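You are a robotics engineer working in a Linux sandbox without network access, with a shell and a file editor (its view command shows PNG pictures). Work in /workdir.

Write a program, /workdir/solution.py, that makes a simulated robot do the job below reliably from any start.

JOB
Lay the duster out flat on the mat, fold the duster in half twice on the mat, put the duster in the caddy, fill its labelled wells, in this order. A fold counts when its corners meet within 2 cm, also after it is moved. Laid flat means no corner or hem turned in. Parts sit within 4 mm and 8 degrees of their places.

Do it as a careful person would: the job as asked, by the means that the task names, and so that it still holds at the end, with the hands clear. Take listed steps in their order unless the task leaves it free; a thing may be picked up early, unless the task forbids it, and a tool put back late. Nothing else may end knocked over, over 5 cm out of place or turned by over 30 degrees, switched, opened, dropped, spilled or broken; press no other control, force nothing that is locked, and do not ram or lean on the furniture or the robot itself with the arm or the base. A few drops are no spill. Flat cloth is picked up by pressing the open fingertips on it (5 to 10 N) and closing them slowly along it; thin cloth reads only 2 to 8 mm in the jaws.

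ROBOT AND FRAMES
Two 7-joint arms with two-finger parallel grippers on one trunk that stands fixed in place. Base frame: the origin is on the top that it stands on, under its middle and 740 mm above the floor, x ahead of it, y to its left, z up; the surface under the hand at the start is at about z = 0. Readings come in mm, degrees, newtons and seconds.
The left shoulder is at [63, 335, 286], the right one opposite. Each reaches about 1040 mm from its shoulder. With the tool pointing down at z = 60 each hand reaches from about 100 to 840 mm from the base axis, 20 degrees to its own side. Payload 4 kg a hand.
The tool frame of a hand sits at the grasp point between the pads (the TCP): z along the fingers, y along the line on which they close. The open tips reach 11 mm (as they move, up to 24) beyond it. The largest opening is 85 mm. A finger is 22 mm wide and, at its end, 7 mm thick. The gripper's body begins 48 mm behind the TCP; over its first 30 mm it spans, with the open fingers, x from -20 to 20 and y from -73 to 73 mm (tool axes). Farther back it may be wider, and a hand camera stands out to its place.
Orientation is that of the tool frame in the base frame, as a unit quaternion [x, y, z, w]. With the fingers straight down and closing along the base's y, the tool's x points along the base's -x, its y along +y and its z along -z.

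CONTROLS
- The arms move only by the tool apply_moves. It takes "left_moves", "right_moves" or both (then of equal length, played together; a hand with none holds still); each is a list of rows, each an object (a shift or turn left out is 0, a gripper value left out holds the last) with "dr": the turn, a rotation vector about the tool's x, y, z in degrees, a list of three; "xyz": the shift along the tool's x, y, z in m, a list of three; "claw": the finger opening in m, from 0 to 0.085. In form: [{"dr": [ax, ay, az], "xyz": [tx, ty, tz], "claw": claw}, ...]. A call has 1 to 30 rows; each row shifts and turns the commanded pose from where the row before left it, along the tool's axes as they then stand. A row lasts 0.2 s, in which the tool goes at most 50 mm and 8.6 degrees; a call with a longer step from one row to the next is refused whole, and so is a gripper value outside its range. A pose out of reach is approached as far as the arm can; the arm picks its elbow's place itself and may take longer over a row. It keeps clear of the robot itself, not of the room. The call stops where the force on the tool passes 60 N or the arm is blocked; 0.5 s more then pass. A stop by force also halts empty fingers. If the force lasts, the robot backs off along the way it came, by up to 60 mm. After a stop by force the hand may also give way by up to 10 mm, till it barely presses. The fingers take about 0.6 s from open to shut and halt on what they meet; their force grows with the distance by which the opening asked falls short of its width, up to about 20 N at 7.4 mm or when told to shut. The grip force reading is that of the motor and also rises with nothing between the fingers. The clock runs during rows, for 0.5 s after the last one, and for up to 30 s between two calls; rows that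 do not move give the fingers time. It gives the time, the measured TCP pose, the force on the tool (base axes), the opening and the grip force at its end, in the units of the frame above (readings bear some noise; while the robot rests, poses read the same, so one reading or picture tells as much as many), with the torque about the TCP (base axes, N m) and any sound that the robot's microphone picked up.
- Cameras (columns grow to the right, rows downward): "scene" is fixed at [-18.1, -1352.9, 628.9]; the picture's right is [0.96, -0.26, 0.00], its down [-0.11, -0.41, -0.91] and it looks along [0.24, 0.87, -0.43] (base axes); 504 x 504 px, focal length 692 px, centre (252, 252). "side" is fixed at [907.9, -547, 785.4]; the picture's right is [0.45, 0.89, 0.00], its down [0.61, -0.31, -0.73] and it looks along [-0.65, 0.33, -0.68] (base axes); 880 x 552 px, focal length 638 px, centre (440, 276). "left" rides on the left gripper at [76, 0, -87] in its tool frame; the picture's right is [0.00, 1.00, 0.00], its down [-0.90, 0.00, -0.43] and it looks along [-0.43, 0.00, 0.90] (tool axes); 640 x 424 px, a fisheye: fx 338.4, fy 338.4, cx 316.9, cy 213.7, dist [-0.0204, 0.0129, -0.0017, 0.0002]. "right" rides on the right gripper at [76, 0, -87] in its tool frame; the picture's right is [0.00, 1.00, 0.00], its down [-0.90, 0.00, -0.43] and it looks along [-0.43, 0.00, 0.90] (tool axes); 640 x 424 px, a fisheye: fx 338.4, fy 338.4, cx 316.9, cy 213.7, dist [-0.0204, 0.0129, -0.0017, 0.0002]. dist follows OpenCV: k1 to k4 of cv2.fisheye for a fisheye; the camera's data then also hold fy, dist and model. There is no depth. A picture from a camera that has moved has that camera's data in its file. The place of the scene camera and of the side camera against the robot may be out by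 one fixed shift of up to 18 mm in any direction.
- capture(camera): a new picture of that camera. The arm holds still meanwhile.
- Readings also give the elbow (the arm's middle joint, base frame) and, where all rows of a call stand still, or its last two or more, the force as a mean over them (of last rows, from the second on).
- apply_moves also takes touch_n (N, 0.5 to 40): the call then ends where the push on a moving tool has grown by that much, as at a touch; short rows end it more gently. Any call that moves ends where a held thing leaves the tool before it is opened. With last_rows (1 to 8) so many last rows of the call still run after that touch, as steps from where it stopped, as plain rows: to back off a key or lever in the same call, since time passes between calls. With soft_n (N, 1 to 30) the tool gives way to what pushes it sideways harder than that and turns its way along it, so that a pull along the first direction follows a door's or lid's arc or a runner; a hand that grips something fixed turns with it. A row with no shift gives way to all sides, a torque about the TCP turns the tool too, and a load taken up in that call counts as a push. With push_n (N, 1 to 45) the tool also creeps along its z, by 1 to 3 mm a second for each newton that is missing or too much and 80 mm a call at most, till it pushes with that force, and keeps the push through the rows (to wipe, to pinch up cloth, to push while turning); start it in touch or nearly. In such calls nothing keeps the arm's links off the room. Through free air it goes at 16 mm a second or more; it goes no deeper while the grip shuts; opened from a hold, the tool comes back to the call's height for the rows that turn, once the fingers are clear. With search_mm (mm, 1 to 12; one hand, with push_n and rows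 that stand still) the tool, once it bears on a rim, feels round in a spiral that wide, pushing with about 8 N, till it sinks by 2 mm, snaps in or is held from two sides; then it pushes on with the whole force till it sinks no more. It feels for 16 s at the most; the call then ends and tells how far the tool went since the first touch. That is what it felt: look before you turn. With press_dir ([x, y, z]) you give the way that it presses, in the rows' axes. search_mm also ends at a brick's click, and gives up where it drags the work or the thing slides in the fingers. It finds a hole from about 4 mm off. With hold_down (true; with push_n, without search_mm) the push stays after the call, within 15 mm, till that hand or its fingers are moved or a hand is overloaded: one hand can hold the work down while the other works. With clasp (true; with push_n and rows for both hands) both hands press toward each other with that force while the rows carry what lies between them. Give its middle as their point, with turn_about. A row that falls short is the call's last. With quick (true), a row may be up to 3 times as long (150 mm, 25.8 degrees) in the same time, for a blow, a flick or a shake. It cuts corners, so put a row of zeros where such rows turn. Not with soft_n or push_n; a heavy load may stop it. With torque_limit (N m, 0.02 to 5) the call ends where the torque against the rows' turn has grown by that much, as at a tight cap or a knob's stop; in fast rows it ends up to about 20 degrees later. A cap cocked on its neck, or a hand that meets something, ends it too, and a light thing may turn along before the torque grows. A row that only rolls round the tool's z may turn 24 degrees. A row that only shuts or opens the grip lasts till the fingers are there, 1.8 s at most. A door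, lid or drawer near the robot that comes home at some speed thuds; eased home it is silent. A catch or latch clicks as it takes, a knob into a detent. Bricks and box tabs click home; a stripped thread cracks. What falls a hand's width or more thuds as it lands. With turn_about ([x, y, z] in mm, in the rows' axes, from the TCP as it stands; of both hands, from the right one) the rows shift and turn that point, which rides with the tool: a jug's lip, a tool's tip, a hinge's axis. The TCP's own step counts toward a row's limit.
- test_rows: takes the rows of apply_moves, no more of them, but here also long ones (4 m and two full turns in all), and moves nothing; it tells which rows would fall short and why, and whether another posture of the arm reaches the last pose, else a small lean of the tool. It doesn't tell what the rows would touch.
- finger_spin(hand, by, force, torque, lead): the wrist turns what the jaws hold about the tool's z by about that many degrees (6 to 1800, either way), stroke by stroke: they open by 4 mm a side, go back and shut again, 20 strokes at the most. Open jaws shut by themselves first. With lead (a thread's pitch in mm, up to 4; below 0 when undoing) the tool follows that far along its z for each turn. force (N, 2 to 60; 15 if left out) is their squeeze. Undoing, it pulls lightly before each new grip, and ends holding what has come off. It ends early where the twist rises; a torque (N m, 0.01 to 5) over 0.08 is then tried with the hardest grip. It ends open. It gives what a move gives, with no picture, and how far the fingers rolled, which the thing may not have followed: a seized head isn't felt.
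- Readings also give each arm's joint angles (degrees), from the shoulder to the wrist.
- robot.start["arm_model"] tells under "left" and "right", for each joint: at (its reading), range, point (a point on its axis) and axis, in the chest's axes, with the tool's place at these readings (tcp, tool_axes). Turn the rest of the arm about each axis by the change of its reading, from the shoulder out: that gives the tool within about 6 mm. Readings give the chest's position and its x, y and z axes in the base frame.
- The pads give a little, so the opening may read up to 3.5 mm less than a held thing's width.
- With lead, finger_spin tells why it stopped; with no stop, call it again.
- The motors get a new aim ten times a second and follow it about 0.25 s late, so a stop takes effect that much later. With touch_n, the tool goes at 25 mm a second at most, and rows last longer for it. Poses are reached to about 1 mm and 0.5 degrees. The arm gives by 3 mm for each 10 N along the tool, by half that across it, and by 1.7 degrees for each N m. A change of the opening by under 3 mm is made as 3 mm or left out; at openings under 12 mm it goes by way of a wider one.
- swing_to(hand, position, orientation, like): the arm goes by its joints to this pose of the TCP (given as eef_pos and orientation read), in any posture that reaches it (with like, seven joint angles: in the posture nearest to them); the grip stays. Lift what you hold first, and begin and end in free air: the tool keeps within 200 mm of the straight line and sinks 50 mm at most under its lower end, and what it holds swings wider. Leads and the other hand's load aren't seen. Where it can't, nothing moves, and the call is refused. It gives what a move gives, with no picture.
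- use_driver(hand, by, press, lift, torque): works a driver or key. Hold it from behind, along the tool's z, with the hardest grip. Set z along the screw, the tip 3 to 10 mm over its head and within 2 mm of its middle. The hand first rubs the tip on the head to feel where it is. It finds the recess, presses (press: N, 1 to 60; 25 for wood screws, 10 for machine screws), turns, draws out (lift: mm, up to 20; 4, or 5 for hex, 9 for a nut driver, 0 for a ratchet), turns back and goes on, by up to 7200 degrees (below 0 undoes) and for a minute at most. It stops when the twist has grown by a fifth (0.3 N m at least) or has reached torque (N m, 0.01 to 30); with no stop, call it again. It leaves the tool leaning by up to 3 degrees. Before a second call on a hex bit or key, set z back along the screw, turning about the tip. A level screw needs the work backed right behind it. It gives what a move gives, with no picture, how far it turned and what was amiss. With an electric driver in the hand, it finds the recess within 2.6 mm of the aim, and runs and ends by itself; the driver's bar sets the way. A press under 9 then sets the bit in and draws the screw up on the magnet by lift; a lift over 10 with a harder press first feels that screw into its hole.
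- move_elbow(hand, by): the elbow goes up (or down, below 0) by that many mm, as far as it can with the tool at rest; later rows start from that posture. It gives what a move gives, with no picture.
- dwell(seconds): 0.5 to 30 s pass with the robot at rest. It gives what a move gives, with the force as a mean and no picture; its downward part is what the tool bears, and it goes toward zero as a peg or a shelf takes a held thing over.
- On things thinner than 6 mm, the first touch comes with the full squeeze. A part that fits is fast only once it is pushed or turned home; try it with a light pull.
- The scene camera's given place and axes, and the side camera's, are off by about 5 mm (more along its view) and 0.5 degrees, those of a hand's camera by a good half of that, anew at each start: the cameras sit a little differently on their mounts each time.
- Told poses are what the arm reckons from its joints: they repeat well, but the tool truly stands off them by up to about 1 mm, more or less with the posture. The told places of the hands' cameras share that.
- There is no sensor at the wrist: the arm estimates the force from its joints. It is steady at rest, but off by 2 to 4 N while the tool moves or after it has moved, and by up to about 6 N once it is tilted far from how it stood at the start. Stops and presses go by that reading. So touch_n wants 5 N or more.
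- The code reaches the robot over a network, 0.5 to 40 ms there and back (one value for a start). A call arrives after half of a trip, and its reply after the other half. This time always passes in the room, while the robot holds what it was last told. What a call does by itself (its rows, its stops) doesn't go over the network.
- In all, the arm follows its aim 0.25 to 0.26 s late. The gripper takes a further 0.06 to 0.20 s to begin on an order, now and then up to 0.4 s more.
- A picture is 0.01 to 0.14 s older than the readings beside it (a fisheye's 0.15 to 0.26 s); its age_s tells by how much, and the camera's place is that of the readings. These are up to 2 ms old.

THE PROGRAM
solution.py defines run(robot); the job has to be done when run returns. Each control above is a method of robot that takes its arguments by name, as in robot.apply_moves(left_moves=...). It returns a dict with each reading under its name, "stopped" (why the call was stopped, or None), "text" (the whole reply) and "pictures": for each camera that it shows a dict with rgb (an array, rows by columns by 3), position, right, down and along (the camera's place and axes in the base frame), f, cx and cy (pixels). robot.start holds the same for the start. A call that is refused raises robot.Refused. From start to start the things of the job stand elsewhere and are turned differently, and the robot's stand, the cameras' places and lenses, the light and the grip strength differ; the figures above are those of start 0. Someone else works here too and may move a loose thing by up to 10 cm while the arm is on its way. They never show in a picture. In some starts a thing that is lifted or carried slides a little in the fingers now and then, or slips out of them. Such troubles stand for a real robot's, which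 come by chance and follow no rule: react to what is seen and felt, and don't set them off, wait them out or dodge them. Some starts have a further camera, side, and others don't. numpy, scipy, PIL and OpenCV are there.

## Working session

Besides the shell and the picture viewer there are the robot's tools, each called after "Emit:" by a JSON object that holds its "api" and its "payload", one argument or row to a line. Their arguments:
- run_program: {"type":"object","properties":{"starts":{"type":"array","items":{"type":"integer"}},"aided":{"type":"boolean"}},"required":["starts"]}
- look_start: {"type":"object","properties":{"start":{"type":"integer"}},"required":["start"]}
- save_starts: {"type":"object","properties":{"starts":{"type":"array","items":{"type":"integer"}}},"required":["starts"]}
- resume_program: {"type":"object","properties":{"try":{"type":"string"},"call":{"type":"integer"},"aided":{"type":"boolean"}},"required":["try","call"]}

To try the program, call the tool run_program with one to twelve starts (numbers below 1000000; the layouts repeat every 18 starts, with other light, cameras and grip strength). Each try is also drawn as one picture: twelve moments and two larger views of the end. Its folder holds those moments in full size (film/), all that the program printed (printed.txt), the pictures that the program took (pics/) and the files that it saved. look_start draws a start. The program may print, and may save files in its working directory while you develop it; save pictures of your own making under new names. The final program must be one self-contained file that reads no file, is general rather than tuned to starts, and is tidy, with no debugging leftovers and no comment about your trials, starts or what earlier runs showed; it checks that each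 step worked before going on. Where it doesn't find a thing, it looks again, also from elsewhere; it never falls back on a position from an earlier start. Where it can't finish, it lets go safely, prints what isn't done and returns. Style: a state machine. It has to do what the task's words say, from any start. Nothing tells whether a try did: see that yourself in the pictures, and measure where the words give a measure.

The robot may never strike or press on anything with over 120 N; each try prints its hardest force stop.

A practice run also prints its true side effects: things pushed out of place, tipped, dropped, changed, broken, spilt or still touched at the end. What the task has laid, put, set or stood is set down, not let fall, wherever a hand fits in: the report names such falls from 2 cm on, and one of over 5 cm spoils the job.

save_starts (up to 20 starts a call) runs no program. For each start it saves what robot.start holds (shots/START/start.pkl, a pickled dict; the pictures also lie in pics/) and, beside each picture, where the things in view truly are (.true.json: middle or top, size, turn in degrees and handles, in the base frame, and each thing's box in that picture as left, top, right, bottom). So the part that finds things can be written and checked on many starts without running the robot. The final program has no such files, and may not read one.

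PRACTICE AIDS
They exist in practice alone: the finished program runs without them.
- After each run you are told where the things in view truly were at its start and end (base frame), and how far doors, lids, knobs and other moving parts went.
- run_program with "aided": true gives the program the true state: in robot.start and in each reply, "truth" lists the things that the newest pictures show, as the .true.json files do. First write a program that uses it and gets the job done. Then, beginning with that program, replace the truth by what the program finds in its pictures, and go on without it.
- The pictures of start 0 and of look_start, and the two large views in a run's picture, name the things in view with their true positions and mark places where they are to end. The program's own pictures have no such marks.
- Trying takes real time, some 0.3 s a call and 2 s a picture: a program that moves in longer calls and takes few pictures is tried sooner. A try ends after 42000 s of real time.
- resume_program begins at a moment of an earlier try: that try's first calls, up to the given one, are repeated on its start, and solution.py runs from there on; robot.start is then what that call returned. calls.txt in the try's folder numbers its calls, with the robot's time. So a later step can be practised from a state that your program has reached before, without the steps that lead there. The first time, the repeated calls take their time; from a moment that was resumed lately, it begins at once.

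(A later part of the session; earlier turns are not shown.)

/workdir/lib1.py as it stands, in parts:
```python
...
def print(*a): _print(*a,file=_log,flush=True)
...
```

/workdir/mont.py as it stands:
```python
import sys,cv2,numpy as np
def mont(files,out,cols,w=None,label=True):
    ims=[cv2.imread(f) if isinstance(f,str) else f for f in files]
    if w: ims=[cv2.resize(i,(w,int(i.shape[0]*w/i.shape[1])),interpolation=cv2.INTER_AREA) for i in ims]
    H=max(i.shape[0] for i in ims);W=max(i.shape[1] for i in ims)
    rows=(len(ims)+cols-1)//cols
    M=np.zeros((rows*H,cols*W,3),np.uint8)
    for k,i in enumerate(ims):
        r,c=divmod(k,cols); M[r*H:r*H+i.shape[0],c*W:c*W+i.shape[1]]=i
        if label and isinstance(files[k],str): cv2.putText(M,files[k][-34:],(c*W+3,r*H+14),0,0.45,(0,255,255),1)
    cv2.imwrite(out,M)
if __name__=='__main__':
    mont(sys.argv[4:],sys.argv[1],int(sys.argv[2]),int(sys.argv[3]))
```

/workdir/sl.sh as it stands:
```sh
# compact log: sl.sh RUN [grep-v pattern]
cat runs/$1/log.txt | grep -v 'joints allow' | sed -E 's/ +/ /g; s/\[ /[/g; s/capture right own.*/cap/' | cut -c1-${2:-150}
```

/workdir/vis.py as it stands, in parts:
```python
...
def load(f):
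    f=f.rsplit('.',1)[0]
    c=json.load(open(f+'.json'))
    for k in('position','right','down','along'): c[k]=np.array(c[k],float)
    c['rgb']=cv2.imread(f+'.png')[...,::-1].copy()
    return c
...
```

Emit:
{"api": "run_program", "payload": {
  "starts": [4,1],
  "aided": true
}}

```text
start 4: the program ran to its end; ended at 128 s after 68 calls; force stops 0; side effects: duster is still touched; picture: runs/076_start4/film.png
truly, at the start (base frame, mm): duster middle [393.0, -526.0, 17.0], its own corners [[247.0, -512.0, 12.0], [364.0, -676.0, 5.0], [498.0, -587.0, 5.0], [402.0, -381.0, 5.0]], 34% lying open; mat top [110.0, -103.0, 2.0], turned 45.0 degrees; caddy top [391.0, -525.0, 4.0], turned 34.0 degrees; caddy middle [423.0, -503.0, 13.0], turned -56.0 degrees; tool oil dropper middle [174.0, -436.0, 54.0], turned -32.0 degrees; polish tin middle [396.0, -254.0, 23.0], turned 71.0 degrees; grease stick middle [266.0, -404.0, 40.0], turned 110.0 degrees; round brush middle [287.0, -322.0, 53.0], turned -50.0 degrees; deep twenty-four socket middle [585.0, -682.0, 33.0], turned -57.0 degrees; spark plug socket middle [641.0, -623.0, 32.0], turned -66.0 degrees; short thirty-two socket middle [524.0, -744.0, 19.0], turned 151.0 degrees; tall socket extension middle [639.0, -740.0, 63.0], turned -75.0 degrees; deep eighteen socket middle [576.0, -797.0, 33.0], turned 165.0 degrees; drive adaptor middle [705.0, -565.0, 20.0], turned -58.0 degrees; deep twenty-seven socket middle [699.0, -679.0, 33.0], turned -60.0 degrees; short twenty-four socket middle [756.0, -619.0, 19.0], turned 175.0 degrees
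truly, at the end (base frame, mm): duster middle [222.0, -127.0, 6.0], its own corners [[-22.0, -128.0, 26.0], [208.0, -375.0, 1.0], [469.0, -129.0, 1.0], [217.0, 82.0, 13.0]], 93% lying open; mat top [110.0, -103.0, 2.0], turned 45.0 degrees; caddy top [393.0, -522.0, 4.0], turned 34.0 degrees; caddy middle [425.0, -500.0, 13.0], turned -56.0 degrees; tool oil dropper middle [588.0, -153.0, 54.0], turned -64.0 degrees; polish tin middle [741.0, -303.0, 23.0], turned 58.0 degrees; grease stick middle [638.0, -201.0, 40.0], turned -126.0 degrees; round brush middle [690.0, -253.0, 53.0], turned -82.0 degrees

start 1: the simulator could not run this start; take another
```

```bash
cd /workdir; sh sl.sh 076_start4 200 | awk '/== spread/{f=1} f' | grep -v ' cap$'; ls runs/076_start4/pics | grep png | tr '\n' ' '; ls runs/076_start1 2>/dev/null
```

```text
== spread after call 55 rt=106 cpu=4
#56 t=98.7 ap r [424.1 -70.1 199.1] F=[0.8 0.1 0. ] gap=84.8 J=[8 3 27 128 5 38 -25] 
 cloth_tip [408.3 10.7 8. ]
 cloth_tip [387.6 -191.3 8. ]
#58 t=100.7 sw r [424.1 -70.8 198.9] F=[0.7 0.4 0. ] gap=84.8 J=[-14 3 4 127 7 39 -27] 
#59 t=102.6 ap r [411.8 -168.4 33.3] F=[1.2 -0.8 -0.6] gap=23.5 J=[-43 34 -2 127 -3 29 9] 
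 own [[384, -187, 5], [585, -226, 5], [617, -68, 5], [403, 10, 5]] D 297/297 open 0.34 top 55.0
#60 t=105.3 ap r [412.7 -168.9 30.2] F=[0.7 -1.3 6.6] gap=9.2 J=[-44 34 -2 127 -3 28 9] 
 own [[381, -176, 17], [584, -223, 5], [617, -66, 5], [404, 13, 5]] D 298/298 open 0.34 top 54.0
#61 t=109.0 ap l [408.9 -8.1 33.5] F=[1. 1.1 2.2] gap=26.0 J=[71 69 14 42 -11 47 -7] 
 own [[381, -176, 17], [584, -223, 5], [617, -66, 5], [404, 14, 5]] D 298/298 open 0.34 top 54.0
#62 t=116.3 ap l [409.6 -8.1 32. ] F=[0.8 1.3 7. ] gap=2.5 J=[71 69 14 43 -11 47 -7] 
 own [[381, -176, 17], [584, -223, 5], [617, -66, 5], [417, 1, 5]] D 280/280 open 0.34 top 54.0
#63 t=117.4 ap l [408. -6.6 99.8] F=[0.2 0.4 1.4] gap=2.5 J=[71 65 14 39 -10 55 -7] 
#63 t=117.4 ap r [412.5 -168.7 103.6] F=[1.2 -0.1 0.5] gap=9.2 J=[-43 24 -1 123 -3 43 8] 
 own [[383, -179, 95], [583, -223, 5], [617, -65, 5], [414, -1, 64]] D 279/285 open 0.35 top 95.0
#64 t=121.9 ap l [315.7 220.9 423.1] F=[-0.6 0.4 1.6] gap=2.5 J=[56 29 15 54 -10 70 11] 
#64 t=121.9 ap r [327.2 -72.5 420.1] F=[0.5 -1.3 0. ] gap=9.2 J=[-31 -8 -17 93 1 98 -6] 
 own [[301, -91, 405], [356, -115, 106], [333, 234, 82], [325, 228, 388]] D 349/459 open 0.19 top 408.0
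#65 t=125.6 ap l [87. 213.2 170.8] F=[0.3 0.1 0.4] gap=2.5 J=[63 20 13 112 -5 39 12] 
#65 t=125.6 ap r [90.6 -76.3 168.3] F=[-0.5 -1.3 -0.5] gap=8.7 J=[9 19 -59 133 11 63 -87] 
 own [[64, -96, 152], [317, -121, 1], [328, 236, 1], [87, 221, 135]] D 425/451 open 0.72 top 156.0
#66 t=128.1 ap l [-50.6 200.3 48.7] F=[-0.2 0.9 1.7] gap=2.5 J=[54 28 -1 135 -15 15 24] 
#66 t=128.1 ap r [-54.6 -92.6 50.7] F=[0.8 -0.5 0.4] gap=8.7 J=[75 39 -39 130 30 42 -143] 
 own [[-76, -111, 26], [262, -123, 1], [272, 235, 1], [-55, 206, 13]] D 491/492 open 0.93 top 40.0
!! TROUBLE the left hand fell short of its pose
#67 capture side own [[-76, -111, 26], [262, -123, 1], [272, 235, 1], [-55, 206, 13]] D 491/492 open 0.93 top 40.0
== end rt=235
000_left.png 000_right.png 000_scene.png 000_side.png 002_right.png 005_right.png 007_right.png 010_right.png 012_right.png 016_right.png 020_right.png 024_right.png 030_right.png 034_right.png 038_right.png 044_right.png 048_right.png 052_right.png 058_right.png 062_right.png 066_right.png 072_right.png 085_side.png 086_right.png log.txt
pics
printed.txt
solution.py
state_000_survey.pkl
state_010_clear_way.pkl
state_019_recover.pkl
state_027_clear_way.pkl
state_038_clear_way.pkl
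state_044_clear_way.pkl
state_050_clear_way.pkl
state_056_clear_way.pkl
state_062_clear_way.pkl
state_068_clear_way.pkl
state_074_clear_way.pkl
state_080_clear_way.pkl
state_086_clear_way.pkl
state_092_clear_way.pkl
state_098_clear_way.pkl
state_10004_clear_way.pkl
state_10010_clear_way.pkl
state_10016_clear_way.pkl
state_10022_clear_way.pkl
state_10028_clear_way.pkl
state_10034_clear_way.pkl
state_10040_clear_way.pkl
state_10046_clear_way.pkl
state_1004_clear_way.pkl
state_10052_clear_way.pkl
state_10058_clear_way.pkl
state_10064_clear_way.pkl
state_10070_clear_way.pkl
state_10076_clear_way.pkl
state_10082_clear_way.pkl
state_10088_clear_way.pkl
state_10094_clear_way.pkl
state_10100_clear_way.pkl
state_10106_clear_way.pkl
state_1010_clear_way.pkl
state_10112_clear_way.pkl
state_10118_clear_way.pkl
state_10124_clear_way.pkl
state_10130_clear_way.pkl
state_10136_clear_way.pkl
state_10142_clear_way.pkl
state_10148_clear_way.pkl
state_10154_clear_way.pkl
state_10160_clear_way.pkl
state_10166_clear_way.pkl
state_1016_clear_way.pkl
state_10172_clear_way.pkl
state_10178_clear_way.pkl
state_10184_clear_way.pkl
state_10190_clear_way.pkl
state_10196_clear_way.pkl
state_10202_clear_way.pkl
state_10208_clear_way.pkl
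state_10214_clear_way.pkl
state_10220_clear_way.pkl
state_10226_clear_way.pkl
state_1022_clear_way.pkl
state_10232_clear_way.pkl
state_10238_clear_way.pkl
state_10244_clear_way.pkl
state_10250_clear_way.pkl
state_10256_clear_way.pkl
state_10262_clear_way.pkl
state_10268_clear_way.pkl
state_10274_clear_way.pkl
state_10280_clear_way.pkl
state_10286_clear_way.pkl
state_1028_clear_way.pkl
state_10292_clear_way.pkl
state_10298_clear_way.pkl
state_10304_clear_way.pkl
state_10310_clear_way.pkl
state_10316_clear_way.pkl
state_10322_clear_way.pkl
state_10328_clear_way.pkl
state_10334_clear_way.pkl
state_10340_clear_way.pkl
state_10346_clear_way.pkl
state_1034_clear_way.pkl
state_10352_clear_way.pkl
state_10358_clear_way.pkl
state_10364_clear_way.pkl
state_10370_clear_way.pkl
state_10376_clear_way.pkl
state_10382_clear_way.pkl
state_10388_clear_way.pkl
state_10394_clear_way.pkl
state_10400_clear_way.pkl
state_10406_clear_way.pkl
state_1040_clear_way.pkl
state_10412_clear_way.pkl
state_10418_clear_way.pkl
state_10424_clear_way.pkl
state_10430_clear_way.pkl
state_10436_clear_way.pkl
state_10442_clear_way.pkl
state_10448_clear_way.pkl
state_10454_clear_way.pkl
state_10460_clear_way.pkl
state_10466_clear_way.pkl
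state_1046_clear_way.pkl
state_10472_clear_way.pkl
state_10478_clear_way.pkl
state_10484_clear_way.pkl
state_10490_clear_way.pkl
state_10496_clear_way.pkl
state_104_clear_way.pkl
state_10502_clear_way.pkl
state_10508_clear_way.pkl
state_10514_clear_way.pkl
state_10520_clear_way.pkl
state_10526_clear_way.pkl
state_1052_clear_way.pkl
state_10532_clear_way.pkl
state_10538_clear_way.pkl
state_10544_clear_way.pkl
state_10550_clear_way.pkl
state_10556_clear_way.pkl
state_10562_clear_way.pkl
state_10568_clear_way.pkl
state_10574_clear_way.pkl
state_10580_clear_way.pkl
state_10586_clear_way.pkl
state_1058_clear_way.pkl
state_10592_clear_way.pkl
state_10598_clear_way.pkl
state_10604_clear_way.pkl
state_10610_clear_way.pkl
state_10616_clear_way.pkl
state_10622_clear_way.pkl
state_10628_clear_way.pkl
state_10634_clear_way.pkl
state_10640_clear_way.pkl
state_10646_clear_way.pkl
state_1064_clear_way.pkl
state_10652_clear_way.pkl
state_10658_clear_way.pkl
state_10664_clear_way.pkl
state_10670_clear_way.pkl
state_10676_clear_way.pkl
state_10682_clear_way.pkl
state_10688_clear_way.pkl
state_10694_clear_way.pkl
state_10700_clear_way.pkl
state_10706_clear_way.pkl
state_1070_clear_way.pkl
state_10712_clear_way.pkl
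state_10718_clear_way.pkl
state_10724_clear_way.pkl
state_10730_clear_way.pkl
state_10736_clear_way.pkl
state_10742_clear_way.pkl
state_10748_clear_way.pkl
state_10754_clear_way.pkl
state_10760_clear_way.pkl
state_10766_clear_way.pkl
state_1076_clear_way.pkl
state_10772_clear_way.pkl
state_10778_clear_way.pkl
state_10784_clear_way.pkl
state_10790_clear_way.pkl
state_10796_clear_way.pkl
state_10802_clear_way.pkl
state_10808_clear_way.pkl
state_10814_clear_way.pkl
state_10820_clear_way.pkl
state_10826_clear_way.pkl
state_1082_clear_way.pkl
state_10832_clear_way.pkl
state_10838_clear_way.pkl
state_10844_clear_way.pkl
state_10850_clear_way.pkl
state_10856_clear_way.pkl
state_10862_clear_way.pkl
state_10868_clear_way.pkl
state_10874_clear_way.pkl
state_10880_clear_way.pkl
state_10886_clear_way.pkl
state_1088_clear_way.pkl
state_10892_clear_way.pkl
state_10898_clear_way.pkl
state_10904_clear_way.pkl
state_10910_clear_way.pkl
state_10916_clear_way.pkl
state_10922_clear_way.pkl
state_10928_clear_way.pkl
state_10934_clear_way.pkl
state_10940_clear_way.pkl
state_10946_clear_way.pkl
state_1094_clear_way.pkl
state_10952_clear_way.pkl
state_10958_clear_way.pkl
state_10964_clear_way.pkl
state_10970_clear_way.pkl
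state_10976_clear_way.pkl
state_10982_clear_way.pkl
state_10988_clear_way.pkl
state_10994_clear_way.pkl
state_11000_clear_way.pkl
state_11006_clear_way.pkl
state_1100_clear_way.pkl
state_11012_clear_way.pkl
state_11018_clear_way.pkl
state_11024_clear_way.pkl
state_11030_clear_way.pkl
state_11036_clear_way.pkl
state_11042_clear_way.pkl
state_11048_clear_way.pkl
state_11054_clear_way.pkl
state_11060_clear_way.pkl
state_11066_clear_way.pkl
state_1106_clear_way.pkl
state_11072_clear_way.pkl
state_11078_clear_way.pkl
state_11084_clear_way.pkl
state_11090_clear_way.pkl
state_11096_clear_way.pkl
state_110_clear_way.pkl
state_11102_clear_way.pkl
state_11108_clear_way.pkl
state_11114_clear_way.pkl
state_11120_clear_way.pkl
state_11126_clear_way.pkl
state_1112_clear_way.pkl
state_11132_clear_way.pkl
state_11138_clear_way.pkl
state_11144_clear_way.pkl
state_11150_clear_way.pkl
state_11156_clear_way.pkl
state_11162_clear_way.pkl
state_11168_clear_way.pkl
state_11174_clear_way.pkl
state_11180_clear_way.pkl
state_11186_clear_way.pkl
state_1118_clear_way.pkl
state_11192_clear_way.pkl
state_11198_clear_way.pkl
state_11204_clear_way.pkl
state_11210_clear_way.pkl
state_11216_clear_way.pkl
state_11222_clear_way.pkl
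state_11228_clear_way.pkl
state_11234_clear_way.pkl
state_11240_clear_way.pkl
state_11246_clear_way.pkl
state_1124_clear_way.pkl
state_11252_clear_way.pkl
state_11258_clear_way.pkl
state_11264_clear_way.pkl
state_11270_clear_way.pkl
state_11276_clear_way.pkl
state_11282_clear_way.pkl
state_11288_clear_way.pkl
state_11294_clear_way.pkl
state_11300_clear_way.pkl
state_11306_clear_way.pkl
state_1130_clear_way.pkl
state_11312_clear_way.pkl
state_11318_clear_way.pkl
state_11324_clear_way.pkl
state_11330_clear_way.pkl
state_11336_clear_way.pkl
state_11342_clear_way.pkl
state_11348_clear_way.pkl
state_11354_clear_way.pkl
state_11360_clear_way.pkl
state_11366_clear_way.pkl
state_1136_clear_way.pkl
state_11372_clear_way.pkl
state_11378_clear_way.pkl
state_11384_clear_way.pkl
state_11390_clear_way.pkl
state_11396_clear_way.pkl
state_11402_clear_way.pkl
state_11408_clear_way.pkl
state_11414_clear_way.pkl
state_11420_clear_way.pkl
state_11426_clear_way.pkl
state_1142_clear_way.pkl
state_11432_clear_way.pkl
state_11438_clear_way.pkl
state_11444_clear_way.pkl
state_11450_clear_way.pkl
state_11456_clear_way.pkl
state_11462_clear_way.pkl
state_11468_clear_way.pkl
state_11474_clear_way.pkl
state_11480_clear_way.pkl
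state_11486_clear_way.pkl
state_1148_clear_way.pkl
state_11492_clear_way.pkl
state_11498_clear_way.pkl
state_11504_clear_way.pkl
state_11510_clear_way.pkl
state_11516_clear_way.pkl
state_11522_clear_way.pkl
state_11528_clear_way.pkl
state_11534_clear_way.pkl
state_11540_clear_way.pkl
state_11546_clear_way.pkl
state_1154_clear_way.pkl
state_11552_clear_way.pkl
state_11558_clear_way.pkl
state_11564_clear_way.pkl
state_11570_clear_way.pkl
state_11576_clear_way.pkl
state_11582_clear_way.pkl
state_11588_clear_way.pkl
state_11594_clear_way.pkl
state_11600_clear_way.pkl
state_11606_clear_way.pkl
state_1160_clear_way.pkl
state_11612_clear_way.pkl
state_11618_clear_way.pkl
state_11624_clear_way.pkl
state_11630_clear_way.pkl
state_11636_clear_way.pkl
state_11642_clear_way.pkl
state_11648_clear_way.pkl
state_11654_clear_way.pkl
state_11660_clear_way.pkl
state_11666_clear_way.pkl
state_1166_clear_way.pkl
state_11672_clear_way.pkl
state_11678_clear_way.pkl
state_11684_clear_way.pkl
state_11690_clear_way.pkl
state_11696_clear_way.pkl
state_116_clear_way.pkl
state_11702_clear_way.pkl
state_11708_clear_way.pkl
state_11714_clear_way.pkl
state_11720_clear_way.pkl
state_11726_clear_way.pkl
state_1172_clear_way.pkl
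state_11732_clear_way.pkl
state_11738_clear_way.pkl
state_11744_clear_way.pkl
state_11750_clear_way.pkl
state_11756_clear_way.pkl
state_11762_clear_way.pkl
state_11768_clear_way.pkl
state_11774_clear_way.pkl
state_11780_clear_way.pkl
state_11786_clear_way.pkl
state_1178_clear_way.pkl
state_11792_clear_way.pkl
state_11798_clear_way.pkl
state_11804_clear_way.pkl
state_11810_clear_way.pkl
state_11816_clear_way.pkl
state_11822_clear_way.pkl
state_11828_clear_way.pkl
state_11834_clear_way.pkl
state_11840_clear_way.pkl
state_11846_clear_way.pkl
state_1184_clear_way.pkl
state_11852_clear_way.pkl
state_11858_clear_way.pkl
state_11864_clear_way.pkl
state_11870_clear_way.pkl
state_11876_clear_way.pkl
state_11882_clear_way.pkl
state_11888_clear_way.pkl
state_11894_clear_way.pkl
state_11900_clear_way.pkl
state_11906_clear_way.pkl
state_1190_clear_way.pkl
state_11912_clear_way.pkl
state_11918_clear_way.pkl
state_11924_clear_way.pkl
state_11930_clear_way.pkl
state_11936_clear_way.pkl
state_11942_clear_way.pkl
state_11948_clear_way.pkl
state_11954_clear_way.pkl
state_11960_clear_way.pkl
state_11966_clear_way.pkl
state_1196_clear_way.pkl
state_11972_clear_way.pkl
state_11978_clear_way.pkl
state_11984_clear_way.pkl
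state_11990_clear_way.pkl
state_11996_clear_way.pkl
state_12002_clear_way.pkl
state_12008_clear_way.pkl
state_12014_clear_way.pkl
state_12020_clear_way.pkl
state_12026_clear_way.pkl
state_1202_clear_way.pkl
state_12032_clear_way.pkl
state_12038_clear_way.pkl
state_12044_clear_way.pkl
state_12050_clear_way.pkl
state_12056_clear_way.pkl
state_12062_clear_way.pkl
state_12068_clear_way.pkl
state_12074_clear_way.pkl
state_12080_clear_way.pkl
state_12086_clear_way.pkl
state_1208_clear_way.pkl
state_12092_clear_way.pkl
state_12098_clear_way.pkl
state_12104_clear_way.pkl
state_12110_clear_way.pkl
state_12116_clear_way.pkl
state_12122_clear_way.pkl
state_12128_clear_way.pkl
state_12134_clear_way.pkl
state_12140_clear_way.pkl
state_12146_clear_way.pkl
state_1214_clear_way.pkl
state_12152_clear_way.pkl
state_12158_clear_way.pkl
state_12164_clear_way.pkl
state_12170_clear_way.pkl
state_12176_clear_way.pkl
state_12182_clear_way.pkl
state_12188_clear_way.pkl
state_12194_clear_way.pkl
state_12200_clear_way.pkl
state_12206_clear_way.pkl
state_1220_clear_way.pkl
state_12212_clear_way.pkl
state_12218_clear_way.pkl
state_12224_clear_way.pkl
state_12230_clear_way.pkl
state_12236_clear_way.pkl
state_12242_clear_way.pkl
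state_12248_clear_way.pkl
state_12254_clear_way.pkl
state_12260_clear_way.pkl
state_12266_clear_way.pkl
state_1226_clear_way.pkl
state_12272_clear_way.pkl
state_12278_clear_way.pkl
state_12284_clear_way.pkl
state_12290_clear_way.pkl
state_12296_clear_way.pkl
state_122_clear_way.pkl
state_12302_clear_way.pkl
state_12308_clear_way.pkl
state_12314_clear_way.pkl
state_12320_clear_way.pkl
state_12326_clear_way.pkl
state_1232_clear_way.pkl
state_12332_clear_way.pkl
state_12338_clear_way.pkl
state_12344_clear_way.pkl
state_12350_clear_way.pkl
state_12356_clear_way.pkl
state_12362_clear_way.pkl
state_12368_clear_way.pkl
state_12374_clear_way.pkl
state_12380_clear_way.pkl
state_12386_clear_way.pkl
state_1238_clear_way.pkl
state_12392_clear_way.pkl
state_12398_clear_way.pkl
state_12404_clear_way.pkl
state_12410_clear_way.pkl
state_12416_clear_way.pkl
state_12422_clear_way.pkl
state_12428_clear_way.pkl
state_12434_clear_way.pkl
state_12440_clear_way.pkl
state_12446_clear_way.pkl
state_1244_clear_way.pkl
state_12452_clear_way.pkl
state_12458_clear_way.pkl
state_12464_clear_way.pkl
state_12470_clear_way.pkl
state_12476_clear_way.pkl
state_12482_clear_way.pkl
state_12488_clear_way.pkl
state_12494_clear_way.pkl
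state_12500_clear_way.pkl
< truncated lines 511-17576 >
...n
truth_8286.json
truth_8288.json
truth_8290.json
truth_8292.json
truth_8294.json
truth_8296.json
truth_8298.json
truth_830.json
truth_8300.json
truth_8302.json
truth_8304.json
truth_8306.json
truth_8308.json
truth_8310.json
truth_8312.json
truth_8314.json
truth_8316.json
truth_8318.json
truth_832.json
truth_8320.json
truth_8322.json
truth_8324.json
truth_8326.json
truth_8328.json
truth_8330.json
truth_8332.json
truth_8334.json
truth_8336.json
truth_8338.json
truth_834.json
truth_8340.json
truth_8342.json
truth_8344.json
truth_8346.json
truth_8348.json
truth_8350.json
truth_8352.json
truth_8354.json
truth_8356.json
truth_8358.json
truth_836.json
truth_8360.json
truth_8362.json
truth_8364.json
truth_8366.json
truth_8368.json
truth_8370.json
truth_8372.json
truth_8374.json
truth_8376.json
truth_8378.json
truth_838.json
truth_8380.json
truth_8382.json
truth_8384.json
truth_8386.json
truth_8388.json
truth_8390.json
truth_8392.json
truth_8394.json
truth_8396.json
truth_8398.json
truth_840.json
truth_8400.json
truth_8402.json
truth_8404.json
truth_8406.json
truth_8408.json
truth_8410.json
truth_8412.json
truth_8414.json
truth_8416.json
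truth_8418.json
truth_842.json
truth_8420.json
truth_8422.json
truth_8424.json
truth_8426.json
truth_8428.json
truth_8430.json
truth_8432.json
truth_8434.json
truth_8436.json
truth_8438.json
truth_844.json
truth_8440.json
truth_8442.json
truth_8444.json
truth_8446.json
truth_8448.json
truth_8450.json
truth_8452.json
truth_8454.json
truth_8456.json
truth_8458.json
truth_846.json
truth_8460.json
truth_8462.json
truth_8464.json
truth_8466.json
truth_8468.json
truth_8470.json
truth_8472.json
truth_8474.json
truth_8476.json
truth_8478.json
truth_848.json
truth_8480.json
truth_8482.json
truth_8484.json
truth_8486.json
truth_8488.json
truth_8490.json
truth_8492.json
truth_8494.json
truth_8496.json
truth_8498.json
truth_850.json
truth_8500.json
truth_8502.json
truth_8504.json
truth_8506.json
truth_8508.json
truth_8510.json
truth_8512.json
truth_8514.json
truth_8516.json
truth_8518.json
truth_852.json
truth_8520.json
truth_8522.json
truth_8524.json
truth_8526.json
truth_8528.json
truth_8530.json
truth_8532.json
truth_8534.json
truth_8536.json
truth_8538.json
truth_854.json
truth_8540.json
truth_8542.json
truth_8544.json
truth_8546.json
truth_8548.json
truth_8550.json
truth_8552.json
truth_8554.json
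truth_8556.json
truth_8558.json
truth_856.json
truth_8560.json
truth_8562.json
truth_8564.json
truth_8566.json
truth_8568.json
truth_8570.json
truth_8572.json
truth_8574.json
truth_8576.json
truth_8578.json
truth_858.json
truth_8580.json
truth_8582.json
truth_8584.json
truth_8586.json
truth_8588.json
truth_8590.json
truth_8592.json
truth_8594.json
truth_8596.json
truth_8598.json
truth_860.json
truth_8600.json
truth_8602.json
truth_8604.json
truth_8606.json
truth_8608.json
truth_8610.json
truth_8612.json
truth_8614.json
truth_8616.json
truth_8618.json
truth_862.json
truth_8620.json
truth_8622.json
truth_8624.json
truth_8626.json
truth_8628.json
truth_8630.json
truth_8632.json
truth_8634.json
truth_8636.json
truth_8638.json
truth_864.json
truth_8640.json
truth_8642.json
truth_8644.json
truth_8646.json
truth_8648.json
truth_8650.json
truth_8652.json
truth_8654.json
truth_8656.json
truth_8658.json
truth_866.json
truth_8660.json
truth_8662.json
truth_8664.json
truth_8666.json
truth_8668.json
truth_8670.json
truth_8672.json
truth_8674.json
truth_8676.json
truth_8678.json
truth_868.json
truth_8680.json
truth_8682.json
truth_8684.json
truth_8686.json
truth_8688.json
truth_8690.json
truth_8692.json
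truth_8694.json
truth_8696.json
truth_8698.json
truth_870.json
truth_8700.json
truth_8702.json
truth_8704.json
truth_8706.json
truth_8708.json
truth_8710.json
truth_8712.json
truth_8714.json
truth_8716.json
truth_8718.json
truth_872.json
truth_8720.json
truth_8722.json
truth_8724.json
truth_8726.json
truth_8728.json
truth_8730.json
truth_8732.json
truth_8734.json
truth_8736.json
truth_8738.json
truth_874.json
truth_8740.json
truth_8742.json
truth_8744.json
truth_8746.json
truth_8748.json
truth_8750.json
truth_8752.json
truth_8754.json
truth_8756.json
truth_8758.json
truth_876.json
truth_8760.json
truth_8762.json
truth_8764.json
truth_8766.json
truth_8768.json
truth_8770.json
truth_8772.json
truth_8774.json
truth_8776.json
truth_8778.json
truth_878.json
truth_8780.json
truth_8782.json
truth_8784.json
truth_8786.json
truth_8788.json
truth_8790.json
truth_8792.json
truth_8794.json
truth_8796.json
truth_8798.json
truth_880.json
truth_8800.json
truth_8802.json
truth_8804.json
truth_8806.json
truth_8808.json
truth_8810.json
truth_8812.json
truth_8814.json
truth_8816.json
truth_8818.json
truth_882.json
truth_8820.json
truth_8822.json
truth_8824.json
truth_8826.json
truth_8828.json
truth_8830.json
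truth_8832.json
truth_8834.json
truth_8836.json
truth_8838.json
truth_884.json
truth_8840.json
truth_8842.json
truth_8844.json
truth_8846.json
truth_8848.json
truth_8850.json
truth_8852.json
truth_8854.json
truth_8856.json
truth_8858.json
truth_886.json
truth_8860.json
truth_8862.json
truth_8864.json
truth_8866.json
truth_8868.json
truth_8870.json
truth_8872.json
truth_8874.json
truth_8876.json
truth_8878.json
truth_888.json
truth_8880.json
truth_8882.json
truth_8884.json
truth_8886.json
truth_8888.json
truth_8890.json
truth_8892.json
truth_8894.json
truth_8896.json
truth_8898.json
truth_890.json
truth_8900.json
truth_8902.json
truth_8904.json
truth_8906.json
truth_8908.json
truth_8910.json
truth_8912.json
truth_8914.json
truth_8916.json
truth_8918.json
truth_892.json
truth_8920.json
truth_8922.json
truth_8924.json
truth_8926.json
truth_8928.json
truth_8930.json
truth_8932.json
truth_8934.json
truth_8936.json
truth_8938.json
truth_894.json
truth_8940.json
truth_8942.json
truth_8944.json
truth_8946.json
truth_8948.json
truth_8950.json
truth_8952.json
truth_8954.json
truth_8956.json
truth_8958.json
truth_896.json
truth_8960.json
truth_8962.json
truth_8964.json
truth_8966.json
truth_8968.json
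truth_8970.json
truth_8972.json
truth_8974.json
truth_8976.json
truth_8978.json
truth_898.json
truth_8980.json
truth_8982.json
truth_8984.json
truth_8986.json
truth_8988.json
truth_8990.json
truth_8992.json
truth_8994.json
truth_8996.json
truth_8998.json
truth_900.json
truth_9000.json
truth_9002.json
truth_9004.json
truth_9006.json
truth_9008.json
truth_9010.json
truth_9012.json
truth_9014.json
truth_9016.json
truth_9018.json
truth_902.json
truth_9020.json
truth_9022.json
truth_9024.json
truth_9026.json
truth_9028.json
truth_9030.json
truth_9032.json
truth_9034.json
truth_9036.json
truth_9038.json
truth_904.json
truth_9040.json
truth_9042.json
truth_9044.json
truth_9046.json
truth_9048.json
truth_9050.json
truth_9052.json
truth_9054.json
truth_9056.json
truth_9058.json
truth_906.json
truth_9060.json
truth_9062.json
truth_9064.json
truth_9066.json
truth_9068.json
truth_9070.json
truth_9072.json
truth_9074.json
truth_9076.json
truth_9078.json
truth_908.json
truth_9080.json
truth_9082.json
truth_9084.json
truth_9086.json
truth_9088.json
truth_9090.json
truth_9092.json
truth_9094.json
truth_9096.json
truth_9098.json
truth_910.json
truth_9100.json
truth_9102.json
truth_9104.json
truth_9106.json
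truth_9108.json
truth_9110.json
truth_9112.json
truth_9114.json
truth_9116.json
truth_9118.json
truth_912.json
truth_9120.json
truth_9122.json
truth_9124.json
truth_9126.json
truth_9128.json
truth_9130.json
truth_9132.json
truth_9134.json
truth_9136.json
truth_9138.json
truth_914.json
truth_9140.json
truth_9142.json
truth_9144.json
truth_9146.json
truth_9148.json
truth_9150.json
truth_9152.json
truth_9154.json
truth_9156.json
truth_9158.json
truth_916.json
truth_9160.json
truth_9162.json
truth_9164.json
truth_9166.json
truth_9168.json
truth_9170.json
truth_9172.json
truth_9174.json
truth_9176.json
truth_9178.json
truth_918.json
truth_9180.json
truth_9182.json
truth_9184.json
truth_9186.json
truth_9188.json
truth_9190.json
truth_9192.json
truth_9194.json
truth_9196.json
truth_9198.json
truth_920.json
truth_9200.json
truth_9202.json
truth_9204.json
truth_9206.json
truth_9208.json
truth_9210.json
truth_9212.json
truth_9214.json
truth_9216.json
truth_9218.json
truth_922.json
truth_9220.json
truth_9222.json
truth_9224.json
truth_9226.json
truth_9228.json
truth_9230.json
truth_9232.json
truth_9234.json
truth_9236.json
truth_9238.json
truth_924.json
truth_9240.json
truth_9242.json
truth_9244.json
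truth_9246.json
truth_9248.json
truth_9250.json
truth_9252.json
truth_9254.json
truth_9256.json
truth_9258.json
truth_926.json
truth_9260.json
truth_9262.json
truth_9264.json
truth_9266.json
truth_9268.json
truth_9270.json
truth_9272.json
truth_9274.json
truth_9276.json
truth_9278.json
truth_928.json
truth_9280.json
truth_9282.json
truth_9284.json
truth_9286.json
truth_9288.json
truth_9290.json
truth_9292.json
truth_9294.json
truth_9296.json
truth_9298.json
truth_930.json
truth_9300.json
truth_9302.json
truth_9304.json
truth_9306.json
truth_9308.json
truth_9310.json
truth_9312.json
truth_9314.json
truth_9316.json
truth_9318.json
truth_932.json
truth_9320.json
truth_9322.json
truth_9324.json
truth_9326.json
truth_9328.json
truth_9330.json
truth_9332.json
truth_9334.json
truth_9336.json
truth_9338.json
truth_934.json
truth_9340.json
truth_9342.json
truth_9344.json
truth_9346.json
truth_9348.json
truth_9350.json
truth_9352.json
truth_9354.json
truth_9356.json
truth_9358.json
truth_936.json
truth_9360.json
truth_9362.json
truth_9364.json
truth_9366.json
truth_9368.json
truth_9370.json
truth_9372.json
truth_9374.json
truth_9376.json
truth_9378.json
truth_938.json
truth_9380.json
truth_9382.json
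truth_9384.json
truth_9386.json
truth_9388.json
truth_9390.json
truth_9392.json
truth_9394.json
truth_9396.json
truth_9398.json
truth_940.json
truth_9400.json
truth_9402.json
truth_9404.json
truth_9406.json
truth_9408.json
truth_9410.json
truth_9412.json
truth_9414.json
truth_9416.json
truth_9418.json
truth_942.json
truth_9420.json
truth_9422.json
truth_9424.json
truth_9426.json
truth_9428.json
truth_9430.json
truth_9432.json
truth_9434.json
truth_9436.json
truth_9438.json
truth_944.json
truth_9440.json
truth_9442.json
truth_9444.json
truth_9446.json
truth_9448.json
truth_9450.json
truth_9452.json
truth_9454.json
truth_9456.json
truth_9458.json
truth_946.json
truth_9460.json
truth_9462.json
truth_9464.json
truth_9466.json
truth_9468.json
truth_9470.json
truth_9472.json
truth_9474.json
truth_9476.json
truth_9478.json
truth_948.json
truth_9480.json
truth_9482.json
truth_9484.json
truth_9486.json
truth_9488.json
truth_9490.json
truth_9492.json
truth_9494.json
truth_9496.json
truth_9498.json
truth_950.json
truth_9500.json
truth_9502.json
truth_9504.json
truth_9506.json
truth_9508.json
truth_9510.json
truth_9512.json
truth_9514.json
truth_9516.json
truth_9518.json
truth_952.json
truth_9520.json
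truth_9522.json
truth_9524.json
truth_9526.json
truth_9528.json
truth_9530.json
truth_9532.json
truth_9534.json
truth_9536.json
truth_9538.json
truth_954.json
truth_9540.json
truth_9542.json
truth_9544.json
truth_9546.json
truth_9548.json
truth_9550.json
truth_9552.json
truth_9554.json
truth_9556.json
truth_9558.json
truth_956.json
truth_9560.json
truth_9562.json
truth_9564.json
truth_9566.json
truth_9568.json
truth_9570.json
truth_9572.json
truth_9574.json
truth_9576.json
truth_9578.json
truth_958.json
truth_9580.json
truth_9582.json
truth_9584.json
truth_9586.json
truth_9588.json
truth_9590.json
truth_9592.json
truth_9594.json
truth_9596.json
truth_9598.json
truth_960.json
truth_9600.json
truth_9602.json
truth_9604.json
truth_9606.json
truth_9608.json
truth_9610.json
truth_9612.json
truth_9614.json
truth_9616.json
truth_9618.json
truth_962.json
truth_9620.json
truth_9622.json
truth_9624.json
truth_9626.json
truth_9628.json
truth_9630.json
truth_9632.json
truth_9634.json
truth_9636.json
truth_9638.json
truth_964.json
truth_9640.json
truth_9642.json
truth_9644.json
truth_9646.json
truth_9648.json
truth_9650.json
truth_9652.json
truth_9654.json
truth_9656.json
truth_9658.json
truth_966.json
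truth_9660.json
truth_9662.json
truth_9664.json
truth_9666.json
truth_9668.json
truth_9670.json
truth_9672.json
truth_9674.json
truth_9676.json
truth_9678.json
truth_968.json
truth_9680.json
truth_9682.json
truth_9684.json
truth_9686.json
truth_9688.json
truth_9690.json
truth_9692.json
truth_9694.json
truth_9696.json
truth_9698.json
truth_970.json
truth_9700.json
truth_9702.json
truth_9704.json
truth_9706.json
truth_9708.json
truth_9710.json
truth_9712.json
truth_9714.json
truth_9716.json
truth_9718.json
truth_972.json
truth_9720.json
truth_9722.json
truth_9724.json
truth_9726.json
truth_9728.json
truth_9730.json
truth_9732.json
truth_9734.json
truth_9736.json
truth_9738.json
truth_974.json
truth_9740.json
truth_9742.json
truth_9744.json
truth_9746.json
truth_9748.json
truth_9750.json
truth_9752.json
truth_9754.json
truth_9756.json
truth_9758.json
truth_976.json
truth_9760.json
truth_9762.json
truth_9764.json
truth_9766.json
truth_9768.json
truth_9770.json
truth_9772.json
truth_9774.json
truth_9776.json
truth_9778.json
truth_978.json
truth_9780.json
truth_9782.json
truth_9784.json
truth_9786.json
truth_9788.json
truth_9790.json
truth_9792.json
truth_9794.json
truth_9796.json
truth_9798.json
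truth_980.json
truth_9800.json
truth_9802.json
truth_9804.json
truth_9806.json
truth_9808.json
truth_9810.json
truth_9812.json
truth_9814.json
truth_9816.json
truth_9818.json
truth_982.json
truth_9820.json
truth_9822.json
truth_9824.json
truth_9826.json
truth_9828.json
truth_9830.json
truth_9832.json
truth_9834.json
truth_9836.json
truth_9838.json
truth_984.json
truth_9840.json
truth_9842.json
truth_9844.json
truth_9846.json
truth_9848.json
truth_9850.json
truth_9852.json
truth_9854.json
truth_9856.json
truth_9858.json
truth_986.json
truth_9860.json
truth_9862.json
truth_9864.json
truth_9866.json
truth_9868.json
truth_9870.json
truth_9872.json
truth_9874.json
truth_9876.json
truth_9878.json
truth_988.json
truth_9880.json
truth_9882.json
truth_9884.json
truth_9886.json
truth_9888.json
truth_9890.json
truth_9892.json
truth_9894.json
truth_9896.json
truth_9898.json
truth_990.json
truth_9900.json
truth_9902.json
truth_9904.json
truth_9906.json
truth_9908.json
truth_9910.json
truth_9912.json
truth_9914.json
truth_9916.json
truth_9918.json
truth_992.json
truth_9920.json
truth_9922.json
truth_9924.json
truth_9926.json
truth_9928.json
truth_9930.json
truth_9932.json
truth_9934.json
truth_9936.json
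truth_9938.json
truth_994.json
truth_9940.json
truth_9942.json
truth_9944.json
truth_9946.json
truth_9948.json
truth_9950.json
truth_9952.json
truth_9954.json
truth_9956.json
truth_9958.json
truth_996.json
truth_9960.json
truth_9962.json
truth_9964.json
truth_9966.json
truth_9968.json
truth_9970.json
truth_9972.json
truth_9974.json
truth_9976.json
truth_9978.json
truth_998.json
truth_9980.json
truth_9982.json
truth_9984.json
truth_9986.json
truth_9988.json
truth_9990.json
truth_9992.json
truth_9994.json
truth_9996.json
truth_9998.json
```

```bash
cd /workdir && df -h . | tail -1; head -120 runs/076_start1/log.txt | grep -v 'joints allow' | sed -E 's/ +/ /g; s/\[ /[/g; s/capture right own.*/cap/' | cut -c1-150 | sed -n '18,75p'; mkdir -p keep/076_start1/pics; cd runs/076_start1; head -300 log.txt > ../../keep/076_start1/log.txt; cp pics/0[0-5]?_* ../../keep/076_start1/pics/; cp state_0[0-3]?_* truth_0[0-4]?.json ../../keep/076_start1/; ls ../../keep/076_start1/pics | grep png | tr '\n' ' '; cd ..; du -sh 076_start1; ps aux --sort=-%cpu | head -4 | cut -c1-150
```

```text
/dev/vda        252G  7.3G   74G   9% /
 standing 26 [276.4 -46.7 0. ] 0.82
 standing 35 [270. 41.1 0. ] 0.6
== clear_way after call 10 rt=19 cpu=3
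#11 t=20.6 ap r [344.1 176.2 156.1] F=[-1.1 -0.6 0. ] gap=85.1 J=[1 28 -18 102 11 51 -10] 
#12 cap
 standing 52 [344.9 178.4 0. ] 0.8
#13 t=21.9 ap r [345.1 175.1 154.7] F=[-1.1 -0.4 0.6] gap=71.8 J=[1 28 -18 102 11 52 -10] 
#14 t=27.1 ap r [344.5 175.1 38.4] F=[-0.5 -1.6 1.8] gap=71.8 J=[4 40 -15 108 17 34 -15] 
#15 cap
#16 t=28.7 ap r [344.5 175.1 38.4] F=[-0.6 -1.8 2.4] gap=52.1 J=[4 40 -15 108 17 34 -15] 
#17 t=30.6 ap r [478.6 242.4 52.6] F=[-1.4 -1.1 -0.5] gap=0.0 J=[-2 51 -14 79 13 53 -9] stopped in row 8 (right hand): the held thing left the tool; t
!! TROUBLE a move was stopped: stopped in row 8 (right hand): the held thing left the tool; the commanded pose is now the measured one
#18 capture side own [[367, -189, 12], [569, -195, 5], [578, -34, 5], [356, 14, 5]] D 298/298 open 0.35 top 55.0
#19 cap
== recover after call 19 rt=34 cpu=3
#20 t=31.8 ap r [478.7 242.8 52.3] F=[-1.9 0.1 -0.1] gap=20.1 J=[-2 51 -14 79 13 53 -9] 
#21 t=32.9 ap r [478.3 242.5 155.2] F=[-1.4 -0.3 0.4] gap=20.1 J=[-2 43 -15 73 11 66 -7] 
#22 t=36.2 ap r [346.1 190.7 300.3] F=[-1.9 -1.6 -0.7] gap=85.1 J=[16 18 6 86 -7 75 -104] 
#23 cap
#24 t=40.5 ap r [219.3 2.4 367.8] F=[-2.9 1.8 2.3] gap=85.1 J=[24 -22 9 113 -3 77 29] 
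#25 cap
#26 t=43.4 ap r [384. -19.2 264.8] F=[-4.1 0.7 1.2] gap=85.1 J=[2 9 18 106 -5 74 -17] 
#27 cap
 standing 52 [431.5 209.6 0. ] 0.78
 standing 30 [293.5 -129.9 0. ] 0.42
 standing 26 [276.4 -47.2 0. ] 0.79
 standing 35 [270.8 41.2 0. ] 0.54
== clear_way after call 27 rt=49 cpu=4
#28 t=46.8 ap r [431.2 206.9 156.1] F=[-1.1 -1.8 -0.4] gap=85.1 J=[10 34 4 88 -3 58 2] 
#29 cap
 standing 52 [431.8 209.4 0. ] 0.8
#30 t=48.1 ap r [432.5 205.5 155.3] F=[-2.1 -1.3 0.6] gap=72.6 J=[10 34 4 88 -3 58 3] 
#31 t=53.3 ap r [430.3 205.3 37.5] F=[-3.6 1.5 -1.1] gap=72.6 J=[10 45 4 94 -4 42 3] 
#32 cap
#33 t=55.1 ap r [430.3 205.5 37.8] F=[-2.8 -0.7 1.5] gap=52.8 J=[10 45 4 94 -4 42 3] 
#34 t=57.8 ap r [590.1 300.6 51.2] F=[-2.2 -0.4 -0.5] gap=52.8 J=[4 65 6 43 -6 72 0] 
#35 cap
#36 t=58.9 ap r [591. 300.8 37.6] F=[-2.2 0.2 3.1] gap=52.8 J=[4 66 6 43 -6 71 0] 
#37 t=60.0 ap r [591.1 300.6 36.8] F=[-0.3 -0. 1.2] gap=69.9 J=[4 66 6 43 -6 70 0] 
#38 t=61.4 ap r [590.2 300.4 154.9] F=[-0. 0.8 0.4] gap=69.9 J=[3 61 6 34 -5 86 0] 
== clear_way after call 38 rt=67 cpu=5
#39 t=64.2 ap r [270.1 37.6 153.9] F=[-2.6 -0.1 0.4] gap=85.1 J=[13 9 0 130 0 41 0] 
#40 cap
 standing 35 [272.5 40.4 0. ] 0.26
#41 t=66.2 ap r [130.2 3.5 368.4] F=[-2.7 -0.4 -0.5] gap=85.1 J=[26 -26 -7 115 -6 79 12] 
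#42 cap
#43 t=69.3 ap r [382.5 -19. 264.2] F=[-1. -0.8 1.5] gap=85.1 J=[-2 9 13 106 -5 73 -18] 
#44 cap
 standing 52 [619.5 318.8 0. ] 0.35
 standing 30 [292.5 -130.2 0. ] 0.51
 standing 26 [275.8 -46.8 0. ] 0.81
 standing 35 [270.1 41.6 0. ] 0.56
== clear_way after call 44 rt=77 cpu=5
#45 t=72.3 ap r [269.3 38.7 155.2] F=[-0.6 -1. 3.1] gap=85.1 J=[11 9 -2 130 1 41 -1] 
#46 cap
 standing 35 [272.1 39.5 0. ] 0.26
#47 t=74.2 ap r [130. 2.8 369.1] F=[-1.1 -1. -0.8] gap=85.1 J=[23 -26 -8 115 -7 79 14] 
#48 cap
000_left.png 000_right.png 000_scene.png 000_side.png 002_right.png 005_right.png 007_right.png 010_right.png 012_right.png 015_right.png 019_right.png 022_side.png 023_right.png 028_right.png 031_right.png 033_right.png 036_right.png 040_right.png 043_right.png 050_right.png 052_right.png 055_right.png 057_right.png 059_right.png 5.1G	076_start1
USER       PID %CPU %MEM    VSZ   RSS TTY      STAT START   TIME COMMAND
agent    13656  1.6  0.0   6196  3268 ?        S    21:12   0:00 bash /dev/fd/3
root         1  0.2  0.3  66184 13740 ?        S<Ll Jan01   4:50 /process_api --firecracker-init --addr 0.0.0.0:2024 --max-ws-buffer-size 32768 --bloc
```

```bash
cd /workdir && P=runs/076_start4/pics; python mont.py /tmp/m.png 4 480 $P/016_right.png $P/030_right.png $P/044_right.png $P/058_right.png $P/020_right.png $P/034_right.png $P/048_right.png $P/062_right.png $P/024_right.png $P/038_right.png $P/052_right.png $P/066_right.png keep/076_start1/pics/052_right.png $P/072_right.png $P/085_side.png $P/086_right.png; python - <<'E'
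import json
for t in json.load(open('/workdir/runs/076_start4/truth_018.json')): 
    if any(k in t['name'] for k in('polish','brush','caddy')): print(t)
E
```

```text
Traceback (most recent call last):
  File "<stdin>", line 2, in <module>
FileNotFoundError: [Errno 2] No such file or directory: '/workdir/runs/076_start4/truth_018.json'
```

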